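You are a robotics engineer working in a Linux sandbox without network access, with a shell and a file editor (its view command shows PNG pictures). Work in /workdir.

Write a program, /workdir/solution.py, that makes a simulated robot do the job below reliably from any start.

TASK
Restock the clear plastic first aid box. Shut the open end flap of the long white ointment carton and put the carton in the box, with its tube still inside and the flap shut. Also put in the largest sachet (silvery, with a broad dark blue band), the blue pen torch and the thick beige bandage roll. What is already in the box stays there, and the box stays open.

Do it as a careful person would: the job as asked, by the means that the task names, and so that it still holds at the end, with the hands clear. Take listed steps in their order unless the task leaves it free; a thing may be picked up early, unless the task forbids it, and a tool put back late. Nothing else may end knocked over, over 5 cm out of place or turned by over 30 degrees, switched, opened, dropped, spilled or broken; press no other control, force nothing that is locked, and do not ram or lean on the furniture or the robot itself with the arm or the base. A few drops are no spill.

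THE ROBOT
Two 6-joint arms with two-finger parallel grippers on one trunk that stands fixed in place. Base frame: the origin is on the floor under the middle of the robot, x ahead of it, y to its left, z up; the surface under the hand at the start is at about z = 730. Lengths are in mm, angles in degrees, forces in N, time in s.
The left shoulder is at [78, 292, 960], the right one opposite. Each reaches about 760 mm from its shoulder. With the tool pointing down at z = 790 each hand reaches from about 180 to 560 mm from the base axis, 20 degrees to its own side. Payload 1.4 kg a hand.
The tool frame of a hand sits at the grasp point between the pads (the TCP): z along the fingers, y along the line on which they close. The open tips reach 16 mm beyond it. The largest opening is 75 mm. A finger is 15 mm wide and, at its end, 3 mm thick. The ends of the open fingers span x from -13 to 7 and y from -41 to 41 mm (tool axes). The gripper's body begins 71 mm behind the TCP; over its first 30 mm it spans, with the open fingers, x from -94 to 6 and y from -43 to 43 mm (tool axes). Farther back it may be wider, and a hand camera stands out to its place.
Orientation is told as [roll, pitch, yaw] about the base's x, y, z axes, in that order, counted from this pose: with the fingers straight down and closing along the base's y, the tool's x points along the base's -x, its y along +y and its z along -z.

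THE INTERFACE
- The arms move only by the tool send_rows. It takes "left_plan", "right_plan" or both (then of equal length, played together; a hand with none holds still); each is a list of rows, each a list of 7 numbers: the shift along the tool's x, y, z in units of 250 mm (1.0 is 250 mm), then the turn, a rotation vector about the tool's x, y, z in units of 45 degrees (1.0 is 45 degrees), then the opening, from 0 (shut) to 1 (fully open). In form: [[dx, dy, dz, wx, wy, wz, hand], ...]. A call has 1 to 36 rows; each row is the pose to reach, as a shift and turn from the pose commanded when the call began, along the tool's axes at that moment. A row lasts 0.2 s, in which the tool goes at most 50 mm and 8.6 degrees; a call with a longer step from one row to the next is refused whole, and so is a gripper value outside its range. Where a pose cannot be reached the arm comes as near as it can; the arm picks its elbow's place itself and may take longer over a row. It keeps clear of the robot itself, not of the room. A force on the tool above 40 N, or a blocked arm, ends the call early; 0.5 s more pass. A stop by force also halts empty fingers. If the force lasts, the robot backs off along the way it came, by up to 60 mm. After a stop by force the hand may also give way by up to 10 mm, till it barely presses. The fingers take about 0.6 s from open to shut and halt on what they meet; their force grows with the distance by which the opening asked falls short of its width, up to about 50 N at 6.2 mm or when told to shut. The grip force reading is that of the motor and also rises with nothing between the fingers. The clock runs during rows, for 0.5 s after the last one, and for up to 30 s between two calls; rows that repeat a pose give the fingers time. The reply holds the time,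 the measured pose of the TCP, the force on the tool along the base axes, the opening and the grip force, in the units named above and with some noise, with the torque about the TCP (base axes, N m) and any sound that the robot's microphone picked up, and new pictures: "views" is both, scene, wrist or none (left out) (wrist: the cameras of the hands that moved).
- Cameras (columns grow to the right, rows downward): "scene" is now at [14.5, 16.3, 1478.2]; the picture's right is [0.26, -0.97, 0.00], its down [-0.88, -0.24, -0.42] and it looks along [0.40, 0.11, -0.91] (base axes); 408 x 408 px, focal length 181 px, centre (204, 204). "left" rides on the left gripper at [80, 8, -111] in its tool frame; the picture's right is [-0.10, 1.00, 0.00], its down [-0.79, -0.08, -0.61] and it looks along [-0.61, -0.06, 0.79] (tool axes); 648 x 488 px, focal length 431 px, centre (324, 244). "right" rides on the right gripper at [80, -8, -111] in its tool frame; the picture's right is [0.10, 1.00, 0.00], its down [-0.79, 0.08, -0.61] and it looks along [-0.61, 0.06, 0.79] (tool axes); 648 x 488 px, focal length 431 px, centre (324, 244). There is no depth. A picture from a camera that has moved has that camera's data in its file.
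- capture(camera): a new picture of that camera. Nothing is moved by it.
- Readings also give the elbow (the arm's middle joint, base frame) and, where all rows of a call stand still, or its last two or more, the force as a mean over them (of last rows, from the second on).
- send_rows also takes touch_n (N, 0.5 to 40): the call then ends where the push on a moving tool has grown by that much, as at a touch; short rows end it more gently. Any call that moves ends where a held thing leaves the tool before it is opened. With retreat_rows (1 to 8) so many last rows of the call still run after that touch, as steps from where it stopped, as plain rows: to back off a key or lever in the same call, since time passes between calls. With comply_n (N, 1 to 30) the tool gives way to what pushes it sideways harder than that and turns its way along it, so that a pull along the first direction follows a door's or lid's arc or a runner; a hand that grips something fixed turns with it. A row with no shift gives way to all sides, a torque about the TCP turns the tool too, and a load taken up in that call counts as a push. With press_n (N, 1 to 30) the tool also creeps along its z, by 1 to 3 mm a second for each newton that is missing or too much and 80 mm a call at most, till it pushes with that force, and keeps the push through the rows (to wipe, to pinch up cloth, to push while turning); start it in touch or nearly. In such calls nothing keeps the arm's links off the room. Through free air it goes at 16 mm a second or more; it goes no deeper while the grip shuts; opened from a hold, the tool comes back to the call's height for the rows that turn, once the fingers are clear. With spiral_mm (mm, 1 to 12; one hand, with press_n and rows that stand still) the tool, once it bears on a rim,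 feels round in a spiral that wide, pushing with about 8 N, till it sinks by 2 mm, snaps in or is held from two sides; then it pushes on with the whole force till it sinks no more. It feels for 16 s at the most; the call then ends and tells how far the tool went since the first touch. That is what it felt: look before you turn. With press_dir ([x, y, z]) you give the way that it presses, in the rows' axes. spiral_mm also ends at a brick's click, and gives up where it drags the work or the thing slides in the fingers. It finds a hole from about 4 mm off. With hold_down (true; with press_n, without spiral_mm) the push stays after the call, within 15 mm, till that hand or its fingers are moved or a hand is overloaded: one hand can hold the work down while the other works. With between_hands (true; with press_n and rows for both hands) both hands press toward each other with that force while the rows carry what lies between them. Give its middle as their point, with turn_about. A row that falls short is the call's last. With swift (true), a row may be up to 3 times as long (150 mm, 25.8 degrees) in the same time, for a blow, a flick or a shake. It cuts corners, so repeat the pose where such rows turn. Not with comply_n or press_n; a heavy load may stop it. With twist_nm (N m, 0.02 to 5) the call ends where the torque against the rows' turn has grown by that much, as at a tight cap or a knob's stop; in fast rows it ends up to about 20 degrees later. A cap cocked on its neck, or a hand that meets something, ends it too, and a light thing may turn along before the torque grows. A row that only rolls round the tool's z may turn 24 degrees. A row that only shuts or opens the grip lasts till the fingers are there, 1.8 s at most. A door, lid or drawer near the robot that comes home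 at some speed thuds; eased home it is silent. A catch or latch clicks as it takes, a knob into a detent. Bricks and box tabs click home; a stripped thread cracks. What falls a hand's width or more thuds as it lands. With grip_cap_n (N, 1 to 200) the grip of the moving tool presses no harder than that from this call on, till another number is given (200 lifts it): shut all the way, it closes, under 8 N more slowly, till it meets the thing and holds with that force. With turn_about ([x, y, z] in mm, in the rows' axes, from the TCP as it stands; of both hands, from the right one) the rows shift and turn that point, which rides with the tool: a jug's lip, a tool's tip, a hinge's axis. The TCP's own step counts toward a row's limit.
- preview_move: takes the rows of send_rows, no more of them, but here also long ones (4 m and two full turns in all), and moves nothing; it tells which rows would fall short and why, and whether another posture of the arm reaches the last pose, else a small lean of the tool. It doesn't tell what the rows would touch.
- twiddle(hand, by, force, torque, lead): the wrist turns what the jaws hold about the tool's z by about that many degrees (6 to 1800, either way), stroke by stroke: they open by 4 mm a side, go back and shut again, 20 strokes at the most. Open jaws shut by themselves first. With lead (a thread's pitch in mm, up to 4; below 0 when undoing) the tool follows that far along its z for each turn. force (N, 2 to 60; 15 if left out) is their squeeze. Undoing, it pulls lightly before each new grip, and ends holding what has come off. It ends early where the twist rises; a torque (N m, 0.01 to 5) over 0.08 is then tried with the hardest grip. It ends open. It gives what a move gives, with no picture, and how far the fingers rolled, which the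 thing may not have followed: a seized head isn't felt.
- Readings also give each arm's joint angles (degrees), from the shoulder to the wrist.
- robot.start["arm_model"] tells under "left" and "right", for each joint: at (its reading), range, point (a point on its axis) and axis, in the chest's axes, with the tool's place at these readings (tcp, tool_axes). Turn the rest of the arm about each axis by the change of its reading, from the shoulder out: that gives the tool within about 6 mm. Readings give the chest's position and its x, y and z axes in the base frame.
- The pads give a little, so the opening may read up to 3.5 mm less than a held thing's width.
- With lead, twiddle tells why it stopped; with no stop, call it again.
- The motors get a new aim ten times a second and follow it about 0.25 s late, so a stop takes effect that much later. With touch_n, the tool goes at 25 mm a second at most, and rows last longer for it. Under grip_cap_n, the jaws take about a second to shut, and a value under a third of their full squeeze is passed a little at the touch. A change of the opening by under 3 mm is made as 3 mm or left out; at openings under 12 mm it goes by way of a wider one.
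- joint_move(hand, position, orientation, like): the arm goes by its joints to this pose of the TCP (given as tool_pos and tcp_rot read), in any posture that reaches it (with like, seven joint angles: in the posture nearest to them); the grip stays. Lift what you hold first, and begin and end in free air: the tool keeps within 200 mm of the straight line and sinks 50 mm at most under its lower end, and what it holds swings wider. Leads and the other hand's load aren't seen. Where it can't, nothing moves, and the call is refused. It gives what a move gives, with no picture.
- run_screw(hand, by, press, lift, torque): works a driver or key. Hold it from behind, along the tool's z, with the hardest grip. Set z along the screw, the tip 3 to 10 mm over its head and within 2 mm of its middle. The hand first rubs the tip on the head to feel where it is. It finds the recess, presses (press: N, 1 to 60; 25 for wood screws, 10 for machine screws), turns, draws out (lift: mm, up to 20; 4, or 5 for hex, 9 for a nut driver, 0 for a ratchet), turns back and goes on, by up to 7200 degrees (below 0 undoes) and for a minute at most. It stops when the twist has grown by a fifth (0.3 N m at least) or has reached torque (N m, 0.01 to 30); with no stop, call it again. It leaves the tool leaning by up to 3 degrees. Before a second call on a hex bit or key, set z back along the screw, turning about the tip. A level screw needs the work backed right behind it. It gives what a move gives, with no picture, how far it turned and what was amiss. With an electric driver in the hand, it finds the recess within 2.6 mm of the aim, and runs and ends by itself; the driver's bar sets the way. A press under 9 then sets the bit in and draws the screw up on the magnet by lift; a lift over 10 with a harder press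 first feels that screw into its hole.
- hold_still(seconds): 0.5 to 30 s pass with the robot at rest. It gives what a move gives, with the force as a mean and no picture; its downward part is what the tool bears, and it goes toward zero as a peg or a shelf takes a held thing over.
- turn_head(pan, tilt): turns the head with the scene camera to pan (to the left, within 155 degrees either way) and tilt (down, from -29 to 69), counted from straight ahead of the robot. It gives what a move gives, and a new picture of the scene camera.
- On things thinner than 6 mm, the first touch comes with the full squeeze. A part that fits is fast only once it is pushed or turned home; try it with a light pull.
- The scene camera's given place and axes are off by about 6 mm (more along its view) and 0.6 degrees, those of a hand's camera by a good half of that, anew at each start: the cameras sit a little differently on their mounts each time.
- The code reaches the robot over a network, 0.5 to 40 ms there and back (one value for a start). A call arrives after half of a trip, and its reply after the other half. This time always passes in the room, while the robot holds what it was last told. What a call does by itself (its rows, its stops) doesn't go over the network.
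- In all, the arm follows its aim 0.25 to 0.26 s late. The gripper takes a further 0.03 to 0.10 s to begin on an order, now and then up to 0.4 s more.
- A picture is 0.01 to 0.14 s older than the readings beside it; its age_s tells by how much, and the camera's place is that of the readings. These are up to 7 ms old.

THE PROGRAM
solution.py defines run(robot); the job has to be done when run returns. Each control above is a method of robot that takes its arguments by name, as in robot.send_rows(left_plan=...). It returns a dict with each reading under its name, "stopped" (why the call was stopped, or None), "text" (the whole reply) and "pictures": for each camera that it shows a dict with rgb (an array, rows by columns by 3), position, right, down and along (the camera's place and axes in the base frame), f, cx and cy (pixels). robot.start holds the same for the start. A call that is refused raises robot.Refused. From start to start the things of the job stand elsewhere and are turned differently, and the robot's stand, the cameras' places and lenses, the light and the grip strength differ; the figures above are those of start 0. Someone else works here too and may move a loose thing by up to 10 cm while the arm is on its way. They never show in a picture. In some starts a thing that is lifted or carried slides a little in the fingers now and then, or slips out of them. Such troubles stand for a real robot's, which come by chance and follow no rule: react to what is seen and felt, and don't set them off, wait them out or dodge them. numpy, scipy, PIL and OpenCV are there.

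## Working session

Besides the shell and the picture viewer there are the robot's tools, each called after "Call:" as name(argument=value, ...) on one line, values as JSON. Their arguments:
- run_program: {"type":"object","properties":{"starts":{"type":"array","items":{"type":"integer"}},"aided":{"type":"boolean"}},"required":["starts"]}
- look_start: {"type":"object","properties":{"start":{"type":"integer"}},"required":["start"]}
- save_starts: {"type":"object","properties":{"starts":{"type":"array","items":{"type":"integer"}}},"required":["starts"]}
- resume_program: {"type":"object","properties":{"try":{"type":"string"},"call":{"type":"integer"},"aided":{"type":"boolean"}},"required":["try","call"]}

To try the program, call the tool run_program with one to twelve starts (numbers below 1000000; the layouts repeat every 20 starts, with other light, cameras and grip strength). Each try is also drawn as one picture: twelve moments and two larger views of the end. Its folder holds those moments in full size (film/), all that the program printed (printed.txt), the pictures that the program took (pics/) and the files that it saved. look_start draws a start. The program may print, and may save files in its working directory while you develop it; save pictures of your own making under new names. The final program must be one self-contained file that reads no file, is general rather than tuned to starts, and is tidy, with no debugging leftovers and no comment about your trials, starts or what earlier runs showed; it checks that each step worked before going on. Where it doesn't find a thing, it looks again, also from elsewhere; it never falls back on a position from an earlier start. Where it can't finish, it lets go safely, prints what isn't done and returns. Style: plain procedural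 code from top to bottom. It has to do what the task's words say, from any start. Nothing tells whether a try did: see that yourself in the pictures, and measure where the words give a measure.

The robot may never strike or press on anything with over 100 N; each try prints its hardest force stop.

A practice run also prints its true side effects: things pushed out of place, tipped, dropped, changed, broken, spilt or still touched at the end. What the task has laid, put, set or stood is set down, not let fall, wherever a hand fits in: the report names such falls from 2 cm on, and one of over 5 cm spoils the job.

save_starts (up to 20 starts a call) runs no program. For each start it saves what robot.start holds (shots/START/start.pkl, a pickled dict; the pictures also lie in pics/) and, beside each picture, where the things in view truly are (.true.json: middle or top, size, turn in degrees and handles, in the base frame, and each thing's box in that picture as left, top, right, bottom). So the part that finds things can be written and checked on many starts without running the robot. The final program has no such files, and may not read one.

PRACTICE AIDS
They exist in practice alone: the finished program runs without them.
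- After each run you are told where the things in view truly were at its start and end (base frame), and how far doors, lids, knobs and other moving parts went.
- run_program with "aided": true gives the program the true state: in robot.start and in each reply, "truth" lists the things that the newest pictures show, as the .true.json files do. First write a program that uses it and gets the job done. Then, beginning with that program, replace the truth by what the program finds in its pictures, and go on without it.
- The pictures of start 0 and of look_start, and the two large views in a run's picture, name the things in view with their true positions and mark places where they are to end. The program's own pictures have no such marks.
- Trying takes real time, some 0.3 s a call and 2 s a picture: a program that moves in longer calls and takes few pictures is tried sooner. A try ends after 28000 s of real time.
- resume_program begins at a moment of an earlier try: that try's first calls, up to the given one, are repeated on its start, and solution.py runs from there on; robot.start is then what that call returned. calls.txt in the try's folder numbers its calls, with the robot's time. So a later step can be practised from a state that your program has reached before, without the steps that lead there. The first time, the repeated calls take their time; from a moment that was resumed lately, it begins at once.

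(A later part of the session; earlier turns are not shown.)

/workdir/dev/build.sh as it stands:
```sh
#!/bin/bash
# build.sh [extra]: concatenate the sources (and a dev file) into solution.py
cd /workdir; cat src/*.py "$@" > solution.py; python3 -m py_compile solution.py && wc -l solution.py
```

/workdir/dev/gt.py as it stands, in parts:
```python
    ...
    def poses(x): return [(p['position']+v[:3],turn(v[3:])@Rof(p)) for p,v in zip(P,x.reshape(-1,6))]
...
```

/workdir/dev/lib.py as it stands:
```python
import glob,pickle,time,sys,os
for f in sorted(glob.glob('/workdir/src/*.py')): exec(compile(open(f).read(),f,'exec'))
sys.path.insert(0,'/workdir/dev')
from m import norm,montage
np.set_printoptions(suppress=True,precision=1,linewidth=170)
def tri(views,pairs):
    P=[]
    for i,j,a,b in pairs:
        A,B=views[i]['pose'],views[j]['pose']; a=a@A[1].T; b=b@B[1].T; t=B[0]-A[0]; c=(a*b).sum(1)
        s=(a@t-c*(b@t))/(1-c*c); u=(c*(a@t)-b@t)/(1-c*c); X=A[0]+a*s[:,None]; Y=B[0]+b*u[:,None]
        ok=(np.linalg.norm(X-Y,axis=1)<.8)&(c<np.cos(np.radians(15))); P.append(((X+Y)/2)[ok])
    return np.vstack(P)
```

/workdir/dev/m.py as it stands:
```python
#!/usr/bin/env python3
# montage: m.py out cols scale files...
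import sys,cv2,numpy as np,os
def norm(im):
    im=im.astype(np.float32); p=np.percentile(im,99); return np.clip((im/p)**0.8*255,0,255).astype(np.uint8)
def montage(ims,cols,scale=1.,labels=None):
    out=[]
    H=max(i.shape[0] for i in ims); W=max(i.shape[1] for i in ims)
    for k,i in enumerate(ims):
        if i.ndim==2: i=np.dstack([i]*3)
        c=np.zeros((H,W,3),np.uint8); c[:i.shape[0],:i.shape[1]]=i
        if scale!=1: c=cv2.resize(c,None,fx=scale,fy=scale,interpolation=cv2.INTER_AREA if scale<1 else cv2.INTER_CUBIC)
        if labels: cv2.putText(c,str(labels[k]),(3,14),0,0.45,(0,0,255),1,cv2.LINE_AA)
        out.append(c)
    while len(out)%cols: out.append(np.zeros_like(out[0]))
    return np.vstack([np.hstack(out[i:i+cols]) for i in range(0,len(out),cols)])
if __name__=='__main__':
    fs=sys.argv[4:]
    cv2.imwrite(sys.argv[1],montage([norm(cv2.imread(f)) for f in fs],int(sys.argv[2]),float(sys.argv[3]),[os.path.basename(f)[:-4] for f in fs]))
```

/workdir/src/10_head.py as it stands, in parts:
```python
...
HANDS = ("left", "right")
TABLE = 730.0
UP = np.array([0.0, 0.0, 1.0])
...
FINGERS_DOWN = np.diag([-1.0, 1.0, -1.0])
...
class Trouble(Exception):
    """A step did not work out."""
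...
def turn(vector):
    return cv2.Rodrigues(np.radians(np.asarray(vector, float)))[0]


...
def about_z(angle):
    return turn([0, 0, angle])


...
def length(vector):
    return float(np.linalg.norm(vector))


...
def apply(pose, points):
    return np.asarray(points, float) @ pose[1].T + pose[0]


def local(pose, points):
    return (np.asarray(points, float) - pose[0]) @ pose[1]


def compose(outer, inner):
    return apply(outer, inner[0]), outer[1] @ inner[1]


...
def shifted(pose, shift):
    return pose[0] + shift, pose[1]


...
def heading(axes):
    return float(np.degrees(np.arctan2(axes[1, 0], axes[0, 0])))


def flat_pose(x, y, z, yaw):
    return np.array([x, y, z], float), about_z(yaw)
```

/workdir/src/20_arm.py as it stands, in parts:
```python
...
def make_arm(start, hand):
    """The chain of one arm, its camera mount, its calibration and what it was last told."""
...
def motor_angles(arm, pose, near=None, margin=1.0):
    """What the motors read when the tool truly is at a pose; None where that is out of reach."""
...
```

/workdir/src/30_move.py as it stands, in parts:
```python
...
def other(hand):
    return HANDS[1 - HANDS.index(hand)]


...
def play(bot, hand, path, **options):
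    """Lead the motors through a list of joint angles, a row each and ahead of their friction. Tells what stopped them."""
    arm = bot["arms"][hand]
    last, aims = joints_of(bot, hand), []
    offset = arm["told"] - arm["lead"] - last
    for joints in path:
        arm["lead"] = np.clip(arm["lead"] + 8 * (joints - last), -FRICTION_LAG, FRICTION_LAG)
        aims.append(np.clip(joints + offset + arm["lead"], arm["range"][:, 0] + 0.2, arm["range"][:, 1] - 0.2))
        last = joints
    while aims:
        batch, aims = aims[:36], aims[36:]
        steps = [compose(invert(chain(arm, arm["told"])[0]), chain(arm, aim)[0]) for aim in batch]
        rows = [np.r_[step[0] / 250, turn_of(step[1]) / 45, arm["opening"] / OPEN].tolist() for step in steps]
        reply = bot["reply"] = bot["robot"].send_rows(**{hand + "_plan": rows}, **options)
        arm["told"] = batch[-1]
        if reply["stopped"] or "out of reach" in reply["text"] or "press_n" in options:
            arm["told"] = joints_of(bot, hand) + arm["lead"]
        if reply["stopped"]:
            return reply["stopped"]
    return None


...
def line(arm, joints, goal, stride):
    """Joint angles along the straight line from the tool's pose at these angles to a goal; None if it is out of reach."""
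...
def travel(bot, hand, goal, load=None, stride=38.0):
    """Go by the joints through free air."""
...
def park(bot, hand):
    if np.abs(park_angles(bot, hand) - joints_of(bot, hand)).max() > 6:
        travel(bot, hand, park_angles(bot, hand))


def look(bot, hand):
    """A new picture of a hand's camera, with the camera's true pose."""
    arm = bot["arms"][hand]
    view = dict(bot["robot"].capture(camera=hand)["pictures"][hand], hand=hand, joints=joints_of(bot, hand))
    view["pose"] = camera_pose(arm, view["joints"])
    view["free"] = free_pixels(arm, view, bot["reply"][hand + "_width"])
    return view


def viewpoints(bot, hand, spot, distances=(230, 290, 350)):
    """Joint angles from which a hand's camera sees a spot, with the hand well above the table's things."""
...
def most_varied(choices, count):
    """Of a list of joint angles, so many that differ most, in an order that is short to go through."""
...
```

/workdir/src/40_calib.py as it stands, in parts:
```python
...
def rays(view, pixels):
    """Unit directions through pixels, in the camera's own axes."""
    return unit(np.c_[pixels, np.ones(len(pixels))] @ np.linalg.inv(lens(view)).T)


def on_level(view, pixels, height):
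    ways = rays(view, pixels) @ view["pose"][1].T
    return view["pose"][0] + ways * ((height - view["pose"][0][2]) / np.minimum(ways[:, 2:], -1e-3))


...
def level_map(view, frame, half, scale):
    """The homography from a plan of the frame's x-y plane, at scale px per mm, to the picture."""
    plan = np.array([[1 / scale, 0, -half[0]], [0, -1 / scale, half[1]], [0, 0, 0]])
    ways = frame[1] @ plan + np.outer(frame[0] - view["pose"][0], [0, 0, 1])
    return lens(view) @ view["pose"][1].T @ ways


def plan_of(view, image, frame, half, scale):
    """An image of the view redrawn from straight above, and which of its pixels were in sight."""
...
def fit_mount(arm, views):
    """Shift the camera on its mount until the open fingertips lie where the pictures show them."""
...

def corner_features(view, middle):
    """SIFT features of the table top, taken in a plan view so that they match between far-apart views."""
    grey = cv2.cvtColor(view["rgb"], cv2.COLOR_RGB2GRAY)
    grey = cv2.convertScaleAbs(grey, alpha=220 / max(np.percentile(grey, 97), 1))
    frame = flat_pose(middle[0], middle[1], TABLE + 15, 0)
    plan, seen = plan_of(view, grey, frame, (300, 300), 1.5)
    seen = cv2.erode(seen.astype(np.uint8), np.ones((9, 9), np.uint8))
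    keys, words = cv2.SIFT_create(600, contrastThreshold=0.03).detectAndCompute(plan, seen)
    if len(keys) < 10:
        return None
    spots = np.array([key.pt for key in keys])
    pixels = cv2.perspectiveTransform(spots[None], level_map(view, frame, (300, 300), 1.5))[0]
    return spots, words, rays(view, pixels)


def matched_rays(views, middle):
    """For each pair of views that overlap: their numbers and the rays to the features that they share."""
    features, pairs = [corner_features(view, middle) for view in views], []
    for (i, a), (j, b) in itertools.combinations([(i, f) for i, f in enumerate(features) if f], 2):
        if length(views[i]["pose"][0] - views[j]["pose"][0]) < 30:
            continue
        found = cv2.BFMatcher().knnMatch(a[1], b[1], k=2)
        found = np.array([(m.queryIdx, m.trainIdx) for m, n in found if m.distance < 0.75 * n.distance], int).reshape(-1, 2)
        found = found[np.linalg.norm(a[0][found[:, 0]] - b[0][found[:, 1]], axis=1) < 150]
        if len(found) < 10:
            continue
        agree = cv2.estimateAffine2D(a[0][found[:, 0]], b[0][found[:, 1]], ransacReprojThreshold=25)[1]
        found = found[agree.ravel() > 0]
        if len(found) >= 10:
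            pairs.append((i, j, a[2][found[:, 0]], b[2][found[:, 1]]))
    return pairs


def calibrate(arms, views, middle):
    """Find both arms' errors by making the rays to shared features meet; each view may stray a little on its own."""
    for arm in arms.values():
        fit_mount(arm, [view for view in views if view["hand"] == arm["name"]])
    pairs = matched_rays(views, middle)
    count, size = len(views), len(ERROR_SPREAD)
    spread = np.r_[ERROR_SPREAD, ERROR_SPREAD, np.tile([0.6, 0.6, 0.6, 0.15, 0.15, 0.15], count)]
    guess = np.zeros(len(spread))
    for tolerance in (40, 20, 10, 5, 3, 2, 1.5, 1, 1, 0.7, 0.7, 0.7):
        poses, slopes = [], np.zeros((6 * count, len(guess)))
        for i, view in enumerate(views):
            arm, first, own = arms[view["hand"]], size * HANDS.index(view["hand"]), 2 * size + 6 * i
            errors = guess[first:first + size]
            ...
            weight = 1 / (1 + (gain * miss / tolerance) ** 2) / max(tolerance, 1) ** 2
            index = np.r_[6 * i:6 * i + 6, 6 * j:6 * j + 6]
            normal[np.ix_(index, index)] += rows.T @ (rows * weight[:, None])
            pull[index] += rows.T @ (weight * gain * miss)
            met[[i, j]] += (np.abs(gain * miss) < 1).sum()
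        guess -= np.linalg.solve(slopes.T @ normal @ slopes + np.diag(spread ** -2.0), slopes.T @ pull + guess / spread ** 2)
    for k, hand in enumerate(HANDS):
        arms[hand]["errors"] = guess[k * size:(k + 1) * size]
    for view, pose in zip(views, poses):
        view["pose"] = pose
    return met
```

```bash
cd /workdir && cat > dev/t16.py <<'E'
import pickle,numpy as np,cv2
img=np.full((2*330,6*260,3),255,np.uint8)
for r,s in enumerate((0,1)):
    L=pickle.load(open(f'runs/007_start{s}/log.pkl','rb'))
    A=np.array([l[0] for l in L]); Q=np.array([l[1] for l in L]); F=np.array([l[4] for l in L])
    for j in range(6):
        x=A[:,j]-A[0,j]; y=Q[:,j]-A[0,j]; sg=-1 if j==2 else 1
        p=np.c_[j*260+110+sg*x*45, r*330+190-sg*y*45].astype(int)
        cv2.line(img,(j*260+110-90,r*330+190+90),(j*260+110+130,r*330+190-130),(200,200,200),1)
        for k in range(1,len(p)): cv2.line(img,tuple(p[k-1]),tuple(p[k]),(255,0,0) if k<35 else (0,0,255),1,cv2.LINE_AA); cv2.circle(img,tuple(p[k]),2,(0,0,0),-1)
    print(np.round(F[::4],1).tolist()); print((Q-A)[-6:].round(2))
cv2.imwrite('dev/a.png',img)
E
python3 dev/t16.py
```

```text
[[-2.9, 0.7, 1.0], [-2.8, 1.3, -1.4], [-7.5, 2.6, -1.4], [-1.8, -0.1, 1.1], [2.7, -0.9, 0.1], [5.0, -1.7, 0.3], [4.0, -0.6, 0.6], [-5.7, 1.2, -0.9], [-1.2, 0.7, 0.5], [-1.9, -0.6, -1.1], [6.5, -1.4, -1.0], [-2.4, 0.1, 0.3]]
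[[-0.16 -0.73  0.38 -0.15 -0.2  -0.11]
 [ 0.04 -0.33 -0.12  0.25  0.2   0.29]
 [ 0.34  0.17 -0.52  0.45  0.5   0.59]
 [-0.06 -0.33 -0.12 -0.05 -0.    0.19]
 [-0.16 -0.63  0.38 -0.25 -0.3  -0.21]
 [-0.16 -0.63  0.38 -0.25 -0.4  -0.21]]
[[-3.2, 0.9, -1.1], [-8.0, 1.4, -1.0], [-1.1, 1.0, -0.6], [-2.2, 0.2, -1.3], [4.4, -1.1, 0.5], [3.9, -1.5, 0.4], [2.9, -0.7, 0.5], [-3.7, 1.0, -0.6], [-3.6, 1.6, -0.4], [1.3, -1.9, -0.4], [4.4, -1.1, -0.6], [1.0, 0.6, 1.1]]
[[-0.27 -0.65  0.27  0.08 -0.06 -0.22]
 [-0.07 -0.15 -0.33  0.58  0.14  0.28]
 [ 0.23  0.25 -0.63  0.28  0.14  0.28]
 [ 0.03 -0.25 -0.13 -0.12 -0.06 -0.12]
 [-0.17 -0.65  0.37 -0.22 -0.16 -0.32]
 [-0.17 -0.65  0.37 -0.22 -0.16 -0.32]]
```

View /workdir/dev/a.png

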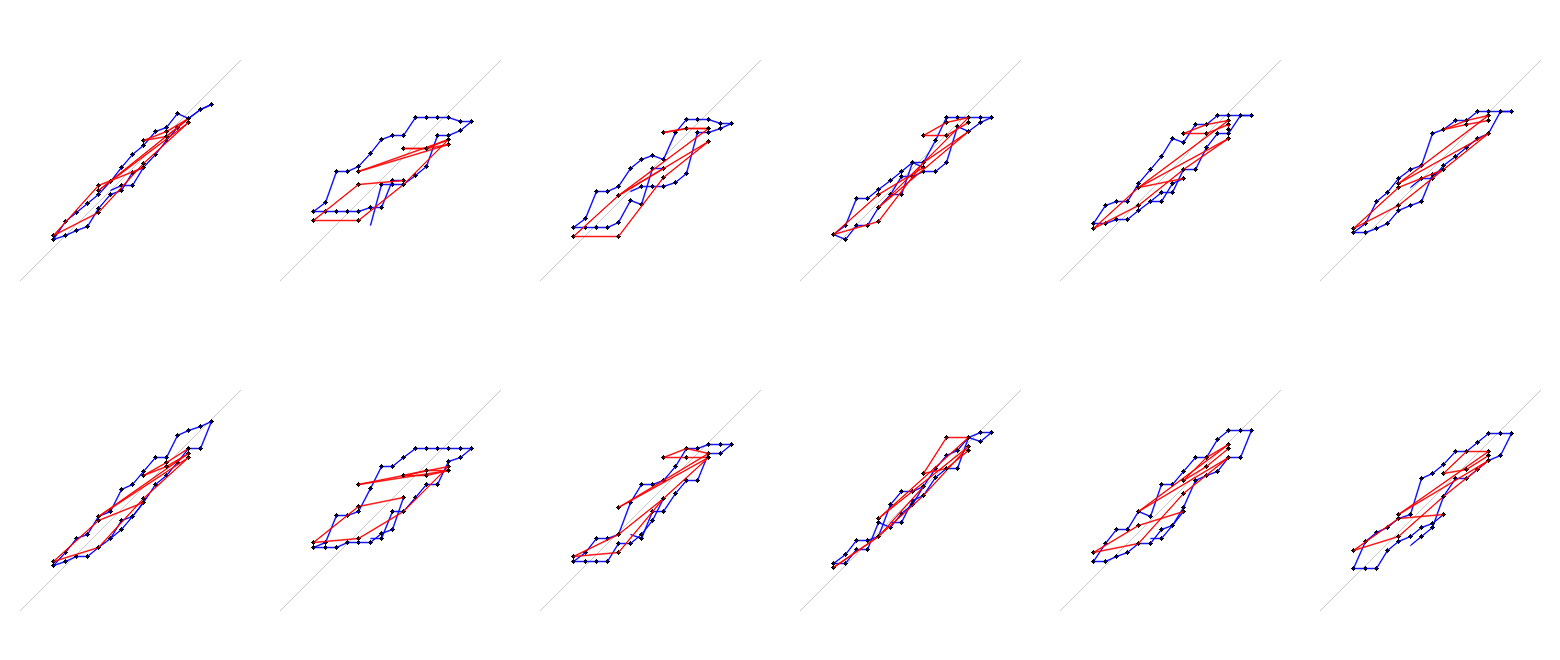

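```bash
cd /workdir && sed -i 's/^FRICTION_LAG = .*/FRICTION_LAG = np.array([0.15, 0.45, 0.36, 0.18, 0.26, 0.26])/' src/10_head.py && sed -i 's/arm\["lead"\] + 8 \* (joints - last)/arm["lead"] + 3 * (joints - last)/' src/30_move.py && cat > dev/t17.py <<'E'
exec(open('dev/lib.py').read())
s=int(sys.argv[1])
arms,views,pairs,T=pickle.load(open(f'runs/006_start{s}/cal.pkl','rb'))
ims=[]
for v in views:
    if v is views[4]: pass
    rgb=v['rgb'].astype(np.float32); ok=v['free']>0
    white=np.median(rgb[ok],axis=0)
    p,seen=plan_of(v,rgb/white*190,flat_pose(400,100,742,-90),(520,300),0.5)
    p[~seen]=0; ims.append(np.clip(p,0,255).astype(np.uint8)[...,::-1])
idx=[0,1,2,3,4,7,10,11,12]
cv2.imwrite('dev/a.png',montage([ims[i] for i in idx],3,1,idx))
E
python3 dev/t17.py 26
```

```text
(no output)
```

View /workdir/dev/a.png

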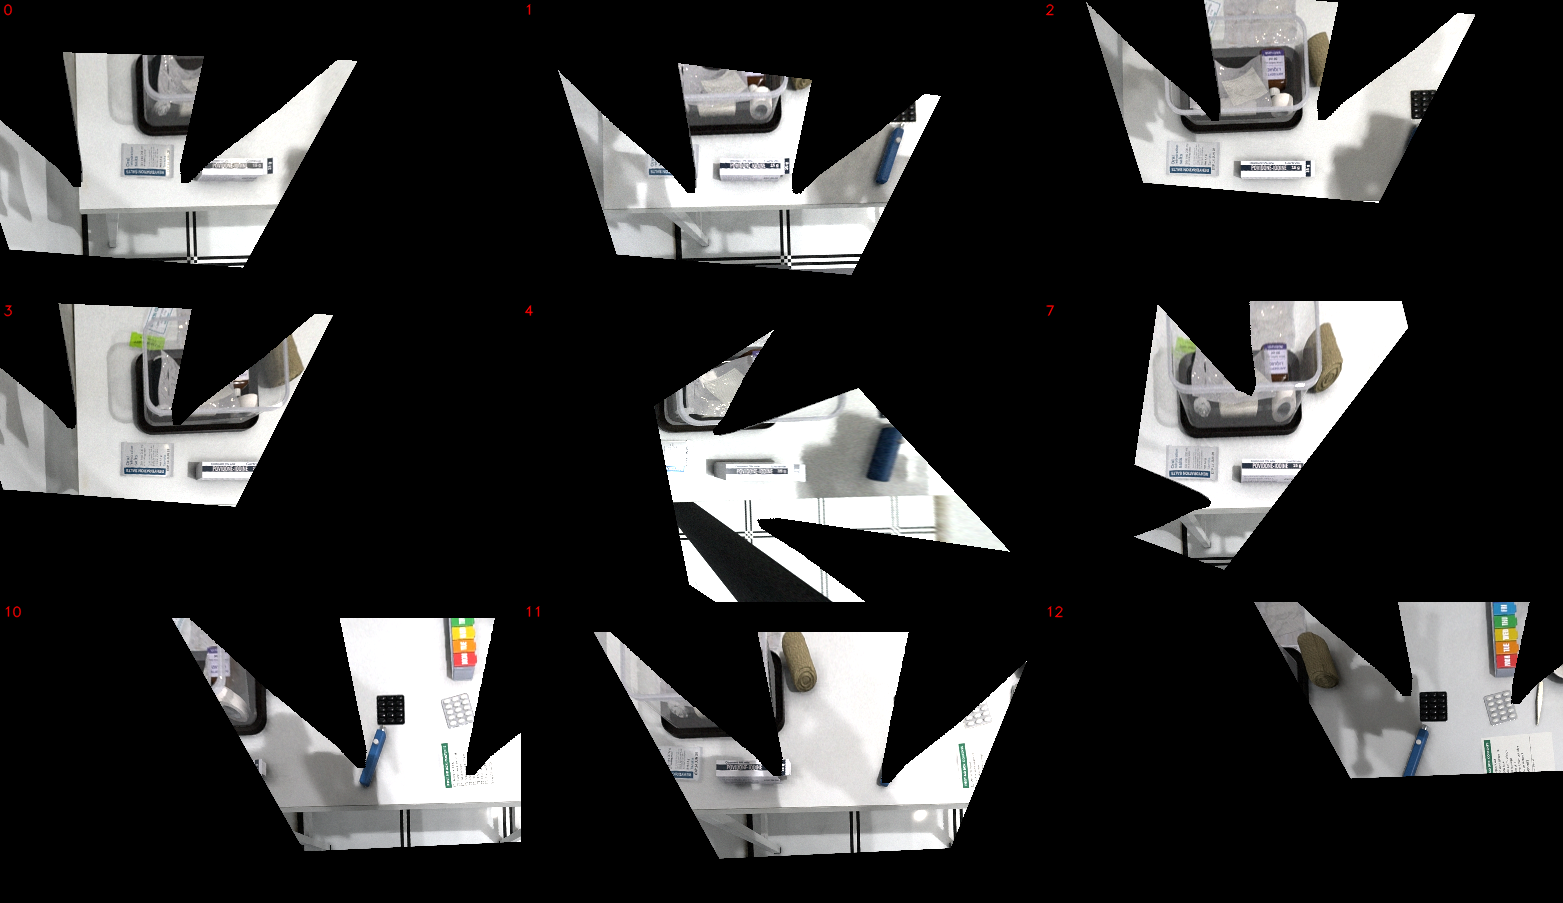

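```bash
cd /workdir && cat > dev/t18.py <<'E'
exec(open('dev/lib.py').read())
def white_of(view):
    px=view['rgb'][view['free']>0][::7].astype(np.float32); g=px.mean(1)
    lo,hi=np.percentile(g,[55,90]); return np.median(px[(g>=lo)&(g<=hi)],axis=0)
def marks(view,frame,half,scale):
    blur=0.45*view['f']/(length(view['pose'][0]-frame[0])*scale)
    plan,seen=plan_of(view,cv2.GaussianBlur(view['rgb'],(0,0),max(blur,.5)),frame,half,scale)
    plan=plan/white_of(view); grey=plan.mean(2)*seen
    k=int(36*scale)|1
    ground=cv2.morphologyEx(grey,cv2.MORPH_CLOSE,np.ones((k,k)))
    r,g,b=np.log(plan+.08).transpose(2,0,1)
    return np.dstack([1-(grey+.02)/(ground+.02),b-r,g-(r+b)/2,np.clip((.45-grey)/.25,0,1)]),seen
rows=[]
for s in (22,23,26,39):
    arms,views,pairs,T=pickle.load(open(f'runs/006_start{s}/cal.pkl','rb'))
    byaw=T['ointment carton']['yaw']; row=[]
    for n,z,yaw in(('ointment carton',755,byaw),('rehydration salts sachet',732,byaw),('pen torch',740,None),('crepe bandage',752,byaw-107+180),('first aid box',740,byaw)):
        if n not in T: 
            print(s,'no',n); row.append(np.zeros((10,10,3),np.uint8)); continue
        t=T[n]; c=t['centre']; fr=flat_pose(c[0],c[1],z,t['yaw'] if yaw is None else yaw); sc=1.5 if 'box' not in n else .8; half=(150/sc,100/sc) if 'box' not in n else (150/sc,100/sc)
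        S=0;W=0
        for v in views:
            m,seen=marks(v,fr,half,sc); d=v['pose'][0]-fr[0]; w=(d[2]/length(d))**4*seen; S=S+m*w[...,None]; W=W+w
        E=S/np.maximum(W,1e-6)[...,None]
        row.append(np.vstack([np.clip(255-255*np.dstack([E[...,3 if 'box' in n else 0]]*3),0,255),np.clip(np.dstack([128+127*E[...,1],128+255*E[...,2],128-127*E[...,1]]),0,255)]).astype(np.uint8))
        h=E.shape[0]//2; w=E.shape[1]//2
        yy={'oin':-3,'reh':int(24.5*1.5),'pen':0,'cre':0,'fir':0}[n[:3]]
        print(s,n[:6],np.round(E[h+yy-5:h+yy+5,w-40:w+40].mean((0,1)),2).tolist())
    rows+=row
cv2.imwrite('dev/a.png',montage(rows[:15],5,1))
E
python3 dev/t18.py
```

```text
22 ointme [0.37, 0.06, -0.02, 0.09]
22 rehydr [0.46, 0.38, 0.03, 0.17]
22 pen to [0.33, 0.61, 0.02, 0.63]
22 crepe  [0.22, -0.29, 0.07, 0.08]
22 first  [0.08, -0.03, -0.0, 0.01]
23 ointme [0.14, 0.02, -0.01, 0.01]
23 rehydr [0.09, 0.02, -0.0, 0.0]
23 pen to [0.42, 0.62, 0.03, 0.64]
23 crepe  [0.11, -0.33, 0.08, 0.44]
23 first  [0.06, -0.02, -0.0, 0.0]
26 ointme [0.2, 0.03, -0.02, 0.02]
26 rehydr [0.09, 0.01, -0.01, 0.0]
26 pen to [0.43, 0.5, 0.01, 0.28]
26 crepe  [0.18, -0.28, 0.06, 0.21]
26 first  [0.12, -0.08, -0.01, 0.07]
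39 ointme [0.33, 0.03, -0.02, 0.04]
39 rehydr [0.24, 0.14, 0.0, 0.05]
39 pen to [0.45, 0.68, 0.04, 0.49]
39 crepe  [0.1, -0.33, 0.07, 0.23]
39 first  [0.08, -0.04, -0.01, 0.03]
```

View /workdir/dev/a.png

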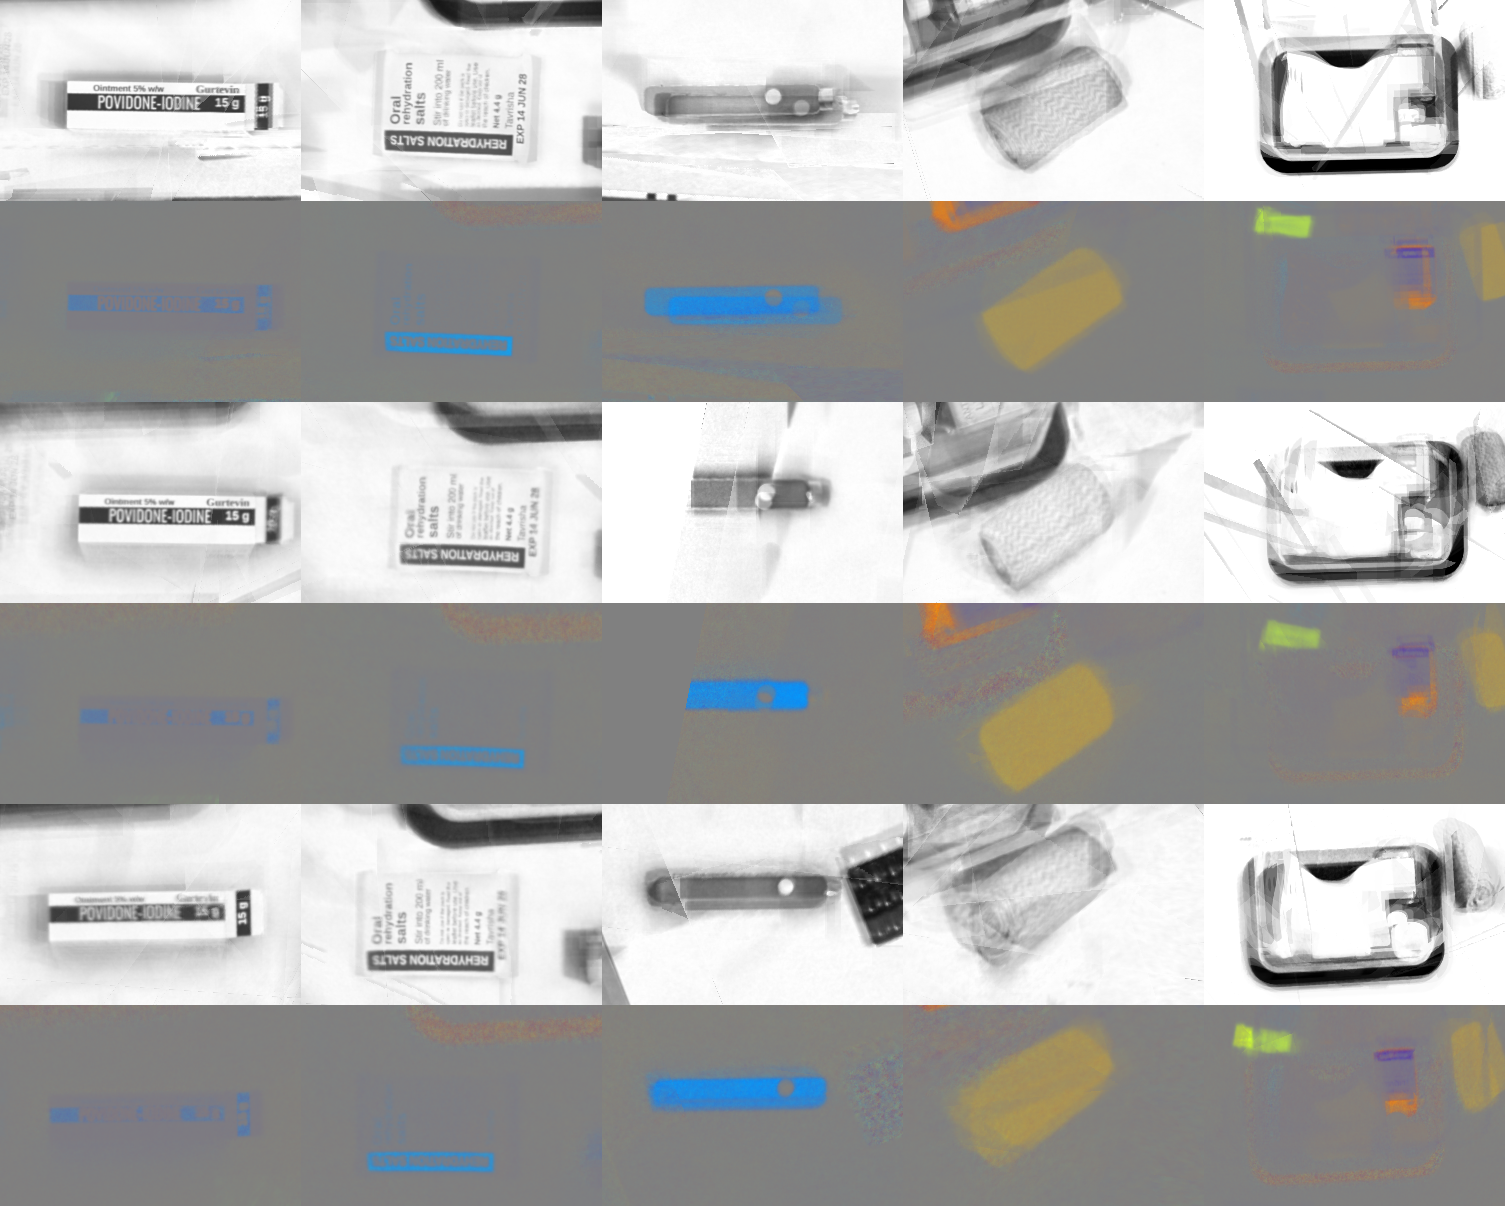

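```bash
cd /workdir && python3 - <<'E'
import re
s=open('src/40_calib.py').read()
s=s.replace('''    """Find both arms' errors by making the rays to shared features meet; each view may stray a little on its own."""''','''    """Find both arms' errors by making the rays to shared features meet; each view may stray a little on its own.

    Returns where the features lie, and for each view how many of them it met.
    """''')
s=s.replace('''    for view, pose in zip(views, poses):
        view["pose"] = pose
    return met
''','''    for view, pose in zip(views, poses):
        view["pose"] = pose
    return np.vstack([np.empty((0, 3))] + [crossings(poses[i], poses[j], a, b) for i, j, a, b in pairs]), met


def crossings(first, second, a, b):
    """The points where the rays of two cameras meet well."""
    a, b, base = a @ first[1].T, b @ second[1].T, second[0] - first[0]
    cosine = (a * b).sum(axis=1)
    on_a = first[0] + a * ((a @ base - cosine * (b @ base)) / (1.00001 - cosine ** 2))[:, None]
    on_b = second[0] + b * ((cosine * (a @ base) - b @ base) / (1.00001 - cosine ** 2))[:, None]
    return ((on_a + on_b) / 2)[(np.linalg.norm(on_a - on_b, axis=1) < 0.8) & (cosine < 0.965)]
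''')
s=s.replace('''    for arm in arms.values():
        fit_mount(arm, [view for view in views if view["hand"] == arm["name"]])
''','')
open('src/40_calib.py','w').write(s)
E
cat > src/50_find.py <<'E'
# ---------------------------------------------------------------- finding things

# How a thing looks from above, at a level over its foot. Each patch is (x from, x to, y from, y to) in the thing's own axes
# with its (darkness, blueness, greenness) against the table, or None for a part that is not judged.
CARTON_TOP = [((-68, 64, -14, 17), (0, 0, 0)), ((-59, 59, -3.6, 7.9), (0.72, 0.12, 0)), ((-40, 29, -1.6, 5.9), (0.42, 0.07, 0)),
              ((39, 54, -1, 5), (0.42, 0.07, 0)), ((-43, 5, 10, 13.5), (0.2, 0, 0)), ((26, 56, 10, 14), (0.25, 0, 0))]
LOOKS = {
    "open carton": {"level": 25, "weights": (1, 1, 2), "least": 0.45,
                    "patches": [((59, 84, -14, 14), (0, 0, 0)), ((66.5, 76.4, -14, 14), (0.55, 0.1, 0))] + CARTON_TOP},
    "carton": {"level": 25, "weights": (1, 1, 2), "least": 0.45, "patches": CARTON_TOP},
    "sachet": {"level": 2, "weights": (1, 1, 2), "least": 0.45,
               "patches": [((-56, 56, -39, 33), (0.06, 0, 0)), ((-42, 50, -12, 28), (0.17, 0.02, 0)),
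                           ((-44.6, 39.5, -31.6, -17.4), (0.62, 0.45, 0.02)), ((-41, 36, -28, -21), (0.42, 0.27, 0.02))]},
    "torch": {"level": 9, "weights": (0.3, 1, 2), "least": 0.45,
              "patches": [((-72, 72, -20, 20), (0.1, 0, 0)), ((-60, 56, -9.5, 9.5), (0.5, 0.7, 0.03)), ((19, 29, -4, 4), None)]},
    "bandage": {"level": 21, "weights": (0, 1, 1.5), "least": 0.45,
                "patches": [((-52, 52, -35, 35), (0, 0, 0)), ((-39, 39, -22, 22), (0, -0.31, 0.07))]},
    "box": {"level": 9, "weights": (1, 0, 0), "least": 0.4, "black": True,
            "patches": [((-100, 100, -139, 139), (0, 0, 0)), ((-85, 85, -112, 112), (0.9, 0, 0)), ((-73, 73, -124, 124), (0.9, 0, 0)),
                        ((-73, 73, -112, 112), None)]},
}


def table_white(view):
    pixels = view["rgb"][view["free"] > 0][::7].astype(np.float32)
    grey = pixels.mean(axis=1)
    low, high = np.percentile(grey, [55, 90])
    return np.maximum(np.median(pixels[(grey >= low) & (grey <= high)], axis=0), 1)


def marks(views, kind, frame, half, scale):
    """A plan of how dark, blue and green each point is against the table, pooled over the views, and what they saw of it."""
    total, weight = 0.0, 0.0
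    for view in views:
        offset = view["pose"][0] - frame[0]
        image = cv2.GaussianBlur(view["rgb"], (0, 0), max(0.5, 0.4 * view["f"] / (offset[2] * scale)))
        plan, seen = plan_of(view, image, frame, half, scale)
        plan = plan / view["white"]
        grey = plan.mean(axis=2) * seen
        if LOOKS[kind].get("black"):
            dark = np.clip((0.45 - grey) / 0.25, 0, 1)
        else:
            ground = cv2.morphologyEx(grey, cv2.MORPH_CLOSE, np.ones((int(36 * scale) | 1,) * 2))
            dark = 1 - (grey + 0.02) / (ground + 0.02)
        red, green, blue = np.log(plan + 0.08).transpose(2, 0, 1)
        x, y = np.meshgrid(np.arange(grey.shape[1]) / scale - half[0], half[1] - np.arange(grey.shape[0]) / scale)
        eye = local(frame, view["pose"][0])
        steep = seen * (eye[2] ** 2 / ((x - eye[0]) ** 2 + (y - eye[1]) ** 2 + eye[2] ** 2)) ** 3
        total = total + np.dstack([dark, blue - red, green - (red + blue) / 2]) * steep[..., None]
        weight = weight + steep
    return total / (weight[..., None] + 1e-4) * LOOKS[kind]["weights"], weight > 1e-3


def stencil(kind, scale):
    """A thing's look as a square image: its three marks, and how much each point is judged."""
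    patches = LOOKS[kind]["patches"]
    reach = int(np.ceil(scale * max(np.hypot(np.abs(box[:2]).max(), np.abs(box[2:]).max()) for box, _ in patches)))
    steps = np.arange(-reach, reach + 1)
    image = np.zeros((len(steps), len(steps), 4), np.float32)
    for (x0, x1, y0, y1), values in patches:
        across = np.clip(np.minimum(steps - x0 * scale, x1 * scale - steps) + 0.5, 0, 1)
        down = np.clip(np.minimum(-steps - y0 * scale, y1 * scale + steps) + 0.5, 0, 1)
        paint = np.zeros(4) if values is None else np.r_[np.multiply(values, LOOKS[kind]["weights"]), 1]
        image += np.outer(down, across)[..., None] * (paint - image)
    return image


def match(views, kind, frame, half, scale, angles, allowed=None):
    """The best place and turn of a thing within half of a frame's origin: its pose, how well it fits and how much was seen."""
    image = stencil(kind, scale)
    reach = len(image) // 2
    plan, seen = marks(views, kind, frame, (half[0] + reach / scale, half[1] + reach / scale), scale)
    stack = np.dstack([2 * plan, -(plan ** 2).sum(axis=2)]).astype(np.float32)
    x, y = np.meshgrid(np.arange(stack.shape[1] - 2 * reach) / scale - half[0], half[1] - np.arange(stack.shape[0] - 2 * reach) / scale)
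    places = apply(frame, np.dstack([x, y, 0 * x]))
    barred = 0 if allowed is None else 9.0 * ~allowed(places)
    best = {"fit": -np.inf}
    for angle in angles:
        kernel = cv2.warpAffine(image, cv2.getRotationMatrix2D((reach, reach), float(angle), 1), image.shape[:2])
        energy = (kernel[..., :3] ** 2).sum(axis=2)
        fits = cv2.matchTemplate(stack, kernel, cv2.TM_CCORR) / energy.sum() - barred
        row, column = np.unravel_index(fits.argmax(), fits.shape)
        if fits[row, column] > best["fit"]:
            shown = (seen[row:row + len(image), column:column + len(image)] * energy).sum() / energy.sum()
            best = {"pose": (places[row, column], frame[1] @ about_z(angle)), "fit": float(fits[row, column]), "shown": float(shown)}
    return best


def find(views, kind, middle=(420, 100), half=(300, 480), foot=TABLE, allowed=None):
    """Seek a thing in the views. Its pose stands on its foot; None where nothing fits."""
    level = LOOKS[kind]["level"]
    rough = match(views, kind, flat_pose(middle[0], middle[1], foot + level, 0), half, 0.4, range(0, 360, 5), allowed)
    fine = [match(views, kind, compose(rough["pose"], flat_pose(0, 0, 0, flip)), (14, 8), 1.5, np.arange(-5, 5.1, 0.5)) for flip in (0, 180)]
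    found = max(fine, key=lambda one: one["fit"])
    found["pose"] = shifted(found["pose"], -level * UP)
    return found if found["fit"] > LOOKS[kind]["least"] * found["shown"] and found["shown"] > 0.5 else None


E
sed -i 's/    view\["free"\] = free_pixels(arm, view, bot\["reply"\]\[hand + "_width"\])/&\n    view["white"] = table_white(view)/' src/30_move.py
cat > dev/t19.py <<'E'
exec(open('dev/lib.py').read())
N={'open carton':'ointment carton','sachet':'rehydration salts sachet','torch':'pen torch','bandage':'crepe bandage','box':'first aid box'}
for k in LOOKS: LOOKS[k]['least']=-9
for s in (22,23,26,39):
    arms,views,pairs,T=pickle.load(open(f'runs/006_start{s}/cal.pkl','rb'))
    for v in views: v['white']=table_white(v)
    for k,n in N.items():
        t0=time.time(); f=find(views,k); t=T[n]
        if not f: print(s,k,None); continue
        c=f['pose'][0]; g=find(views,k,allowed=lambda p:np.linalg.norm(p[...,:2]-c[:2],axis=-1)>75)
        print(s,k.ljust(12),'err',c[:2]-t['centre'][:2],'yaw %.1f'%heading(f['pose'][1]),t.get('yaw'),'fit %.2f shown %.2f'%(f['fit'],f['shown']),'| 2nd',g and '%.2f %.2f'%(g['fit'],g['shown']),g and g['pose'][0][:2],'%.1fs'%((time.time()-t0)/2))
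E
python3 dev/t19.py
```

```text
22 open carton  err [-3.7 -3.3] yaw -92.0 -91.0 fit 0.72 shown 1.00 | 2nd 0.55 1.00 [132.5 119.8] 1.6s
22 sachet       err [-3.5 -2.1] yaw -93.5 None fit 0.78 shown 1.00 | 2nd 0.56 1.00 [197.3 338. ] 1.3s
22 torch        err [-1.  10.4] yaw -85.5 -87.0 fit 0.80 shown 1.00 | 2nd 0.48 1.00 [220.7 458.1] 1.3s
22 bandage      err [-3.1 -5.7] yaw -163.5 None fit 0.84 shown 1.00 | 2nd None None 1.2s
22 box          err [-5.3 -5.3] yaw -0.5 1.0 fit 0.68 shown 1.00 | 2nd 0.30 1.00 [380. 288.] 2.5s
23 open carton  err [-15.    0.9] yaw -137.0 -136.0 fit 0.83 shown 1.00 | 2nd 0.68 1.00 [437.  325.5] 1.6s
23 sachet       err [-15.5   0.7] yaw -138.0 None fit 0.86 shown 1.00 | 2nd 0.51 1.00 [407.7  55.8] 1.3s
23 torch        err [-22.8  -1.2] yaw -162.5 18.0 fit 0.65 shown 0.72 | 2nd 0.42 1.00 [491.6 124.1] 1.4s
23 bandage      err [-16.8  -4. ] yaw 151.5 None fit 0.64 shown 1.00 | 2nd 0.41 1.00 [664.2 -48.9] 1.2s
23 box          err [-20.   -1.5] yaw 136.5 -44.0 fit 0.59 shown 1.00 | 2nd 0.38 1.00 [ 495.7 -104.3] 2.6s
26 open carton  err [-8.   9.2] yaw -90.5 -91.0 fit 0.78 shown 1.00 | 2nd 0.49 1.00 [458.9 574. ] 1.6s
26 sachet       err [-12.5  11.7] yaw -91.5 None fit 0.84 shown 1.00 | 2nd 0.52 1.00 [344.6 125.1] 1.3s
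26 torch        err [-3.3 10.5] yaw -19.5 -20.0 fit 0.90 shown 1.00 | 2nd 0.46 1.00 [360.7 320.7] 1.4s
26 bandage      err [ 5.2 16.4] yaw -163.5 None fit 0.66 shown 1.00 | 2nd 0.32 1.00 [526.5  46.7] 1.2s
26 box          err [-13.4  13.3] yaw -178.0 1.0 fit 0.72 shown 1.00 | 2nd 0.38 1.00 [525.5 155.4] 2.7s
39 open carton  err [-4.5  2. ] yaw -136.0 -136.0 fit 0.80 shown 1.00 | 2nd 0.66 1.00 [428.4 317.5] 1.6s
39 sachet       err [-8.   2.6] yaw -137.0 None fit 0.86 shown 1.00 | 2nd 0.52 1.00 [339.1 -20. ] 1.3s
39 torch        err [-5.3  3. ] yaw -89.5 -89.0 fit 0.92 shown 1.00 | 2nd 0.35 1.00 [473.4  99.4] 1.4s
39 bandage      err [-4.8  1.6] yaw -27.5 None fit 0.80 shown 1.00 | 2nd 0.30 1.00 [639.4 -95.3] 1.2s
39 box          err [-10.5   1.4] yaw 136.0 -44.0 fit 0.62 shown 1.00 | 2nd 0.35 1.00 [ 469.6 -135.8] 2.6s
```

```bash
cd /workdir && python3 - <<'E'
s=open('src/40_calib.py').read()
a=s.index('def corner_features'); b=s.index('def calibrate')
s=s[:a]+'''def corner_features(view):
    """SIFT features of the table top, taken in a plan view so that they match between far-apart views."""
    grey = cv2.cvtColor(view["rgb"], cv2.COLOR_RGB2GRAY)
    grey = cv2.convertScaleAbs(grey, alpha=220 / max(np.percentile(grey, 97), 1))
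    frame, half = (on_level(view, [[view["cx"], 0.6 * view["cy"]]], TABLE + 15)[0], np.eye(3)), (280, 280)
    plan, seen = plan_of(view, grey, frame, half, 1.5)
    seen = cv2.erode(seen.astype(np.uint8), np.ones((9, 9), np.uint8))
    keys, words = cv2.SIFT_create(600, contrastThreshold=0.03).detectAndCompute(plan, seen)
    if len(keys) < 10:
        return None
    spots = np.array([key.pt for key in keys])
    pixels = cv2.perspectiveTransform(spots[None], level_map(view, frame, half, 1.5))[0]
    return on_level(view, pixels, TABLE + 15)[:, :2], words, rays(view, pixels)


def matched_rays(views):
    """For each pair of views that overlap: their numbers and the rays to the features that they share."""
    features, pairs = [corner_features(view) for view in views], []
    for (i, a), (j, b) in itertools.combinations([(i, f) for i, f in enumerate(features) if f], 2):
        if length(views[i]["pose"][0] - views[j]["pose"][0]) < 30:
            continue
        found = cv2.BFMatcher().knnMatch(a[1], b[1], k=2)
        found = np.array([(m.queryIdx, m.trainIdx) for m, n in found if m.distance < 0.75 * n.distance], int).reshape(-1, 2)
        found = found[np.linalg.norm(a[0][found[:, 0]] - b[0][found[:, 1]], axis=1) < 100]
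        if len(found) < 10:
            continue
        agree = cv2.estimateAffine2D(a[0][found[:, 0]], b[0][found[:, 1]], ransacReprojThreshold=17)[1]
        found = found[agree.ravel() > 0]
        if len(found) >= 10:
            pairs.append((i, j, a[2][found[:, 0]], b[2][found[:, 1]]))
    return pairs


'''+s[b:]
s=s.replace('def calibrate(arms, views, middle):','def calibrate(arms, views):').replace('matched_rays(views, middle)','matched_rays(views)')
open('src/40_calib.py','w').write(s)
E
cat > src/60_survey.py <<'E'
# ---------------------------------------------------------------- looking round

def overview(bot, hand, rows):
    """Pictures of a hand's side of the table from high up; each row is the hand's x, its z and its outward lean."""
    views, columns = [], (340, 110) if hand == "left" else (-230, -40)
    park(bot, other(hand))
    for y, order in zip(columns, (1, -1)):
        for x, z, lean in rows[::order]:
            for short in (0, 40, 80):
                joints = motor_angles(bot["arms"][hand], (np.array([x - short, y, z], float), turn([0, -lean, 0]) @ FINGERS_DOWN))
                if joints is not None:
                    travel(bot, hand, joints)
                    views.append(look(bot, hand))
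                    break
    return views


def level_arms(bot, views, points, carton):
    """Raise or lower the whole model so that the print on the carton lies at the carton's height."""
    on_top = local(carton, points)
    on_top = on_top[(np.abs(on_top - [0, 0, 25]) < [55, 14, 20]).all(axis=1)]
    if len(on_top) < 30:
        return False
    rise = 25 - np.median(on_top[:, 2])
    for arm in bot["arms"].values():
        arm["errors"][-1] += rise
    for view in views:
        view["pose"] = shifted(view["pose"], rise * UP)
    return True


def survey(bot):
    """Look the table over and calibrate both arms on what they see. Returns the views."""
    views = []
    for hand in HANDS:
        seen = overview(bot, hand, [(225, TABLE + 260, 0), (320, TABLE + 290, 10), (420, TABLE + 290, 15)])
        fit_mount(bot["arms"][hand], seen)
        views += seen
    calibrate(bot["arms"], views)
    carton = find(views, "open carton")
    if carton is None:
        raise Trouble("the carton is not in sight")
    for hand in HANDS[::-1]:
        park(bot, other(hand))
        for joints in most_varied(viewpoints(bot, hand, apply(carton["pose"], [30, 0, 25])), 6):
            travel(bot, hand, joints)
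            views.append(look(bot, hand))
    points, met = calibrate(bot["arms"], views)
    carton = find(views, "open carton")
    print(met, level_arms(bot, views, points, carton["pose"]), bot["arms"]["left"]["errors"][-1])
    return views


E
cat > dev/x3.py <<'E'
import pickle,os
np.set_printoptions(suppress=True,precision=1,linewidth=170)
def run(robot):
    bot={'robot':robot,'reply':robot.start,'arms':{h:make_arm(robot.start,h) for h in HANDS}}
    views=survey(bot)
    park(bot,'left')
    F={k:find(views,k) for k in('open carton','sachet','torch','bandage','box')}
    for k,f in F.items(): print(k,f and (f['pose'][0],round(heading(f['pose'][1]),1),round(f['fit'],2),round(f['shown'],2)))
    print(os.path.exists('/workdir/runs/007_start0/log.pkl'),os.getcwd())
    pickle.dump(dict(start=robot.start,views=views,arms=bot['arms'],F=F),open('cal.pkl','wb'))
E
dev/build.sh dev/x3.py
```

```text
690 solution.py
```

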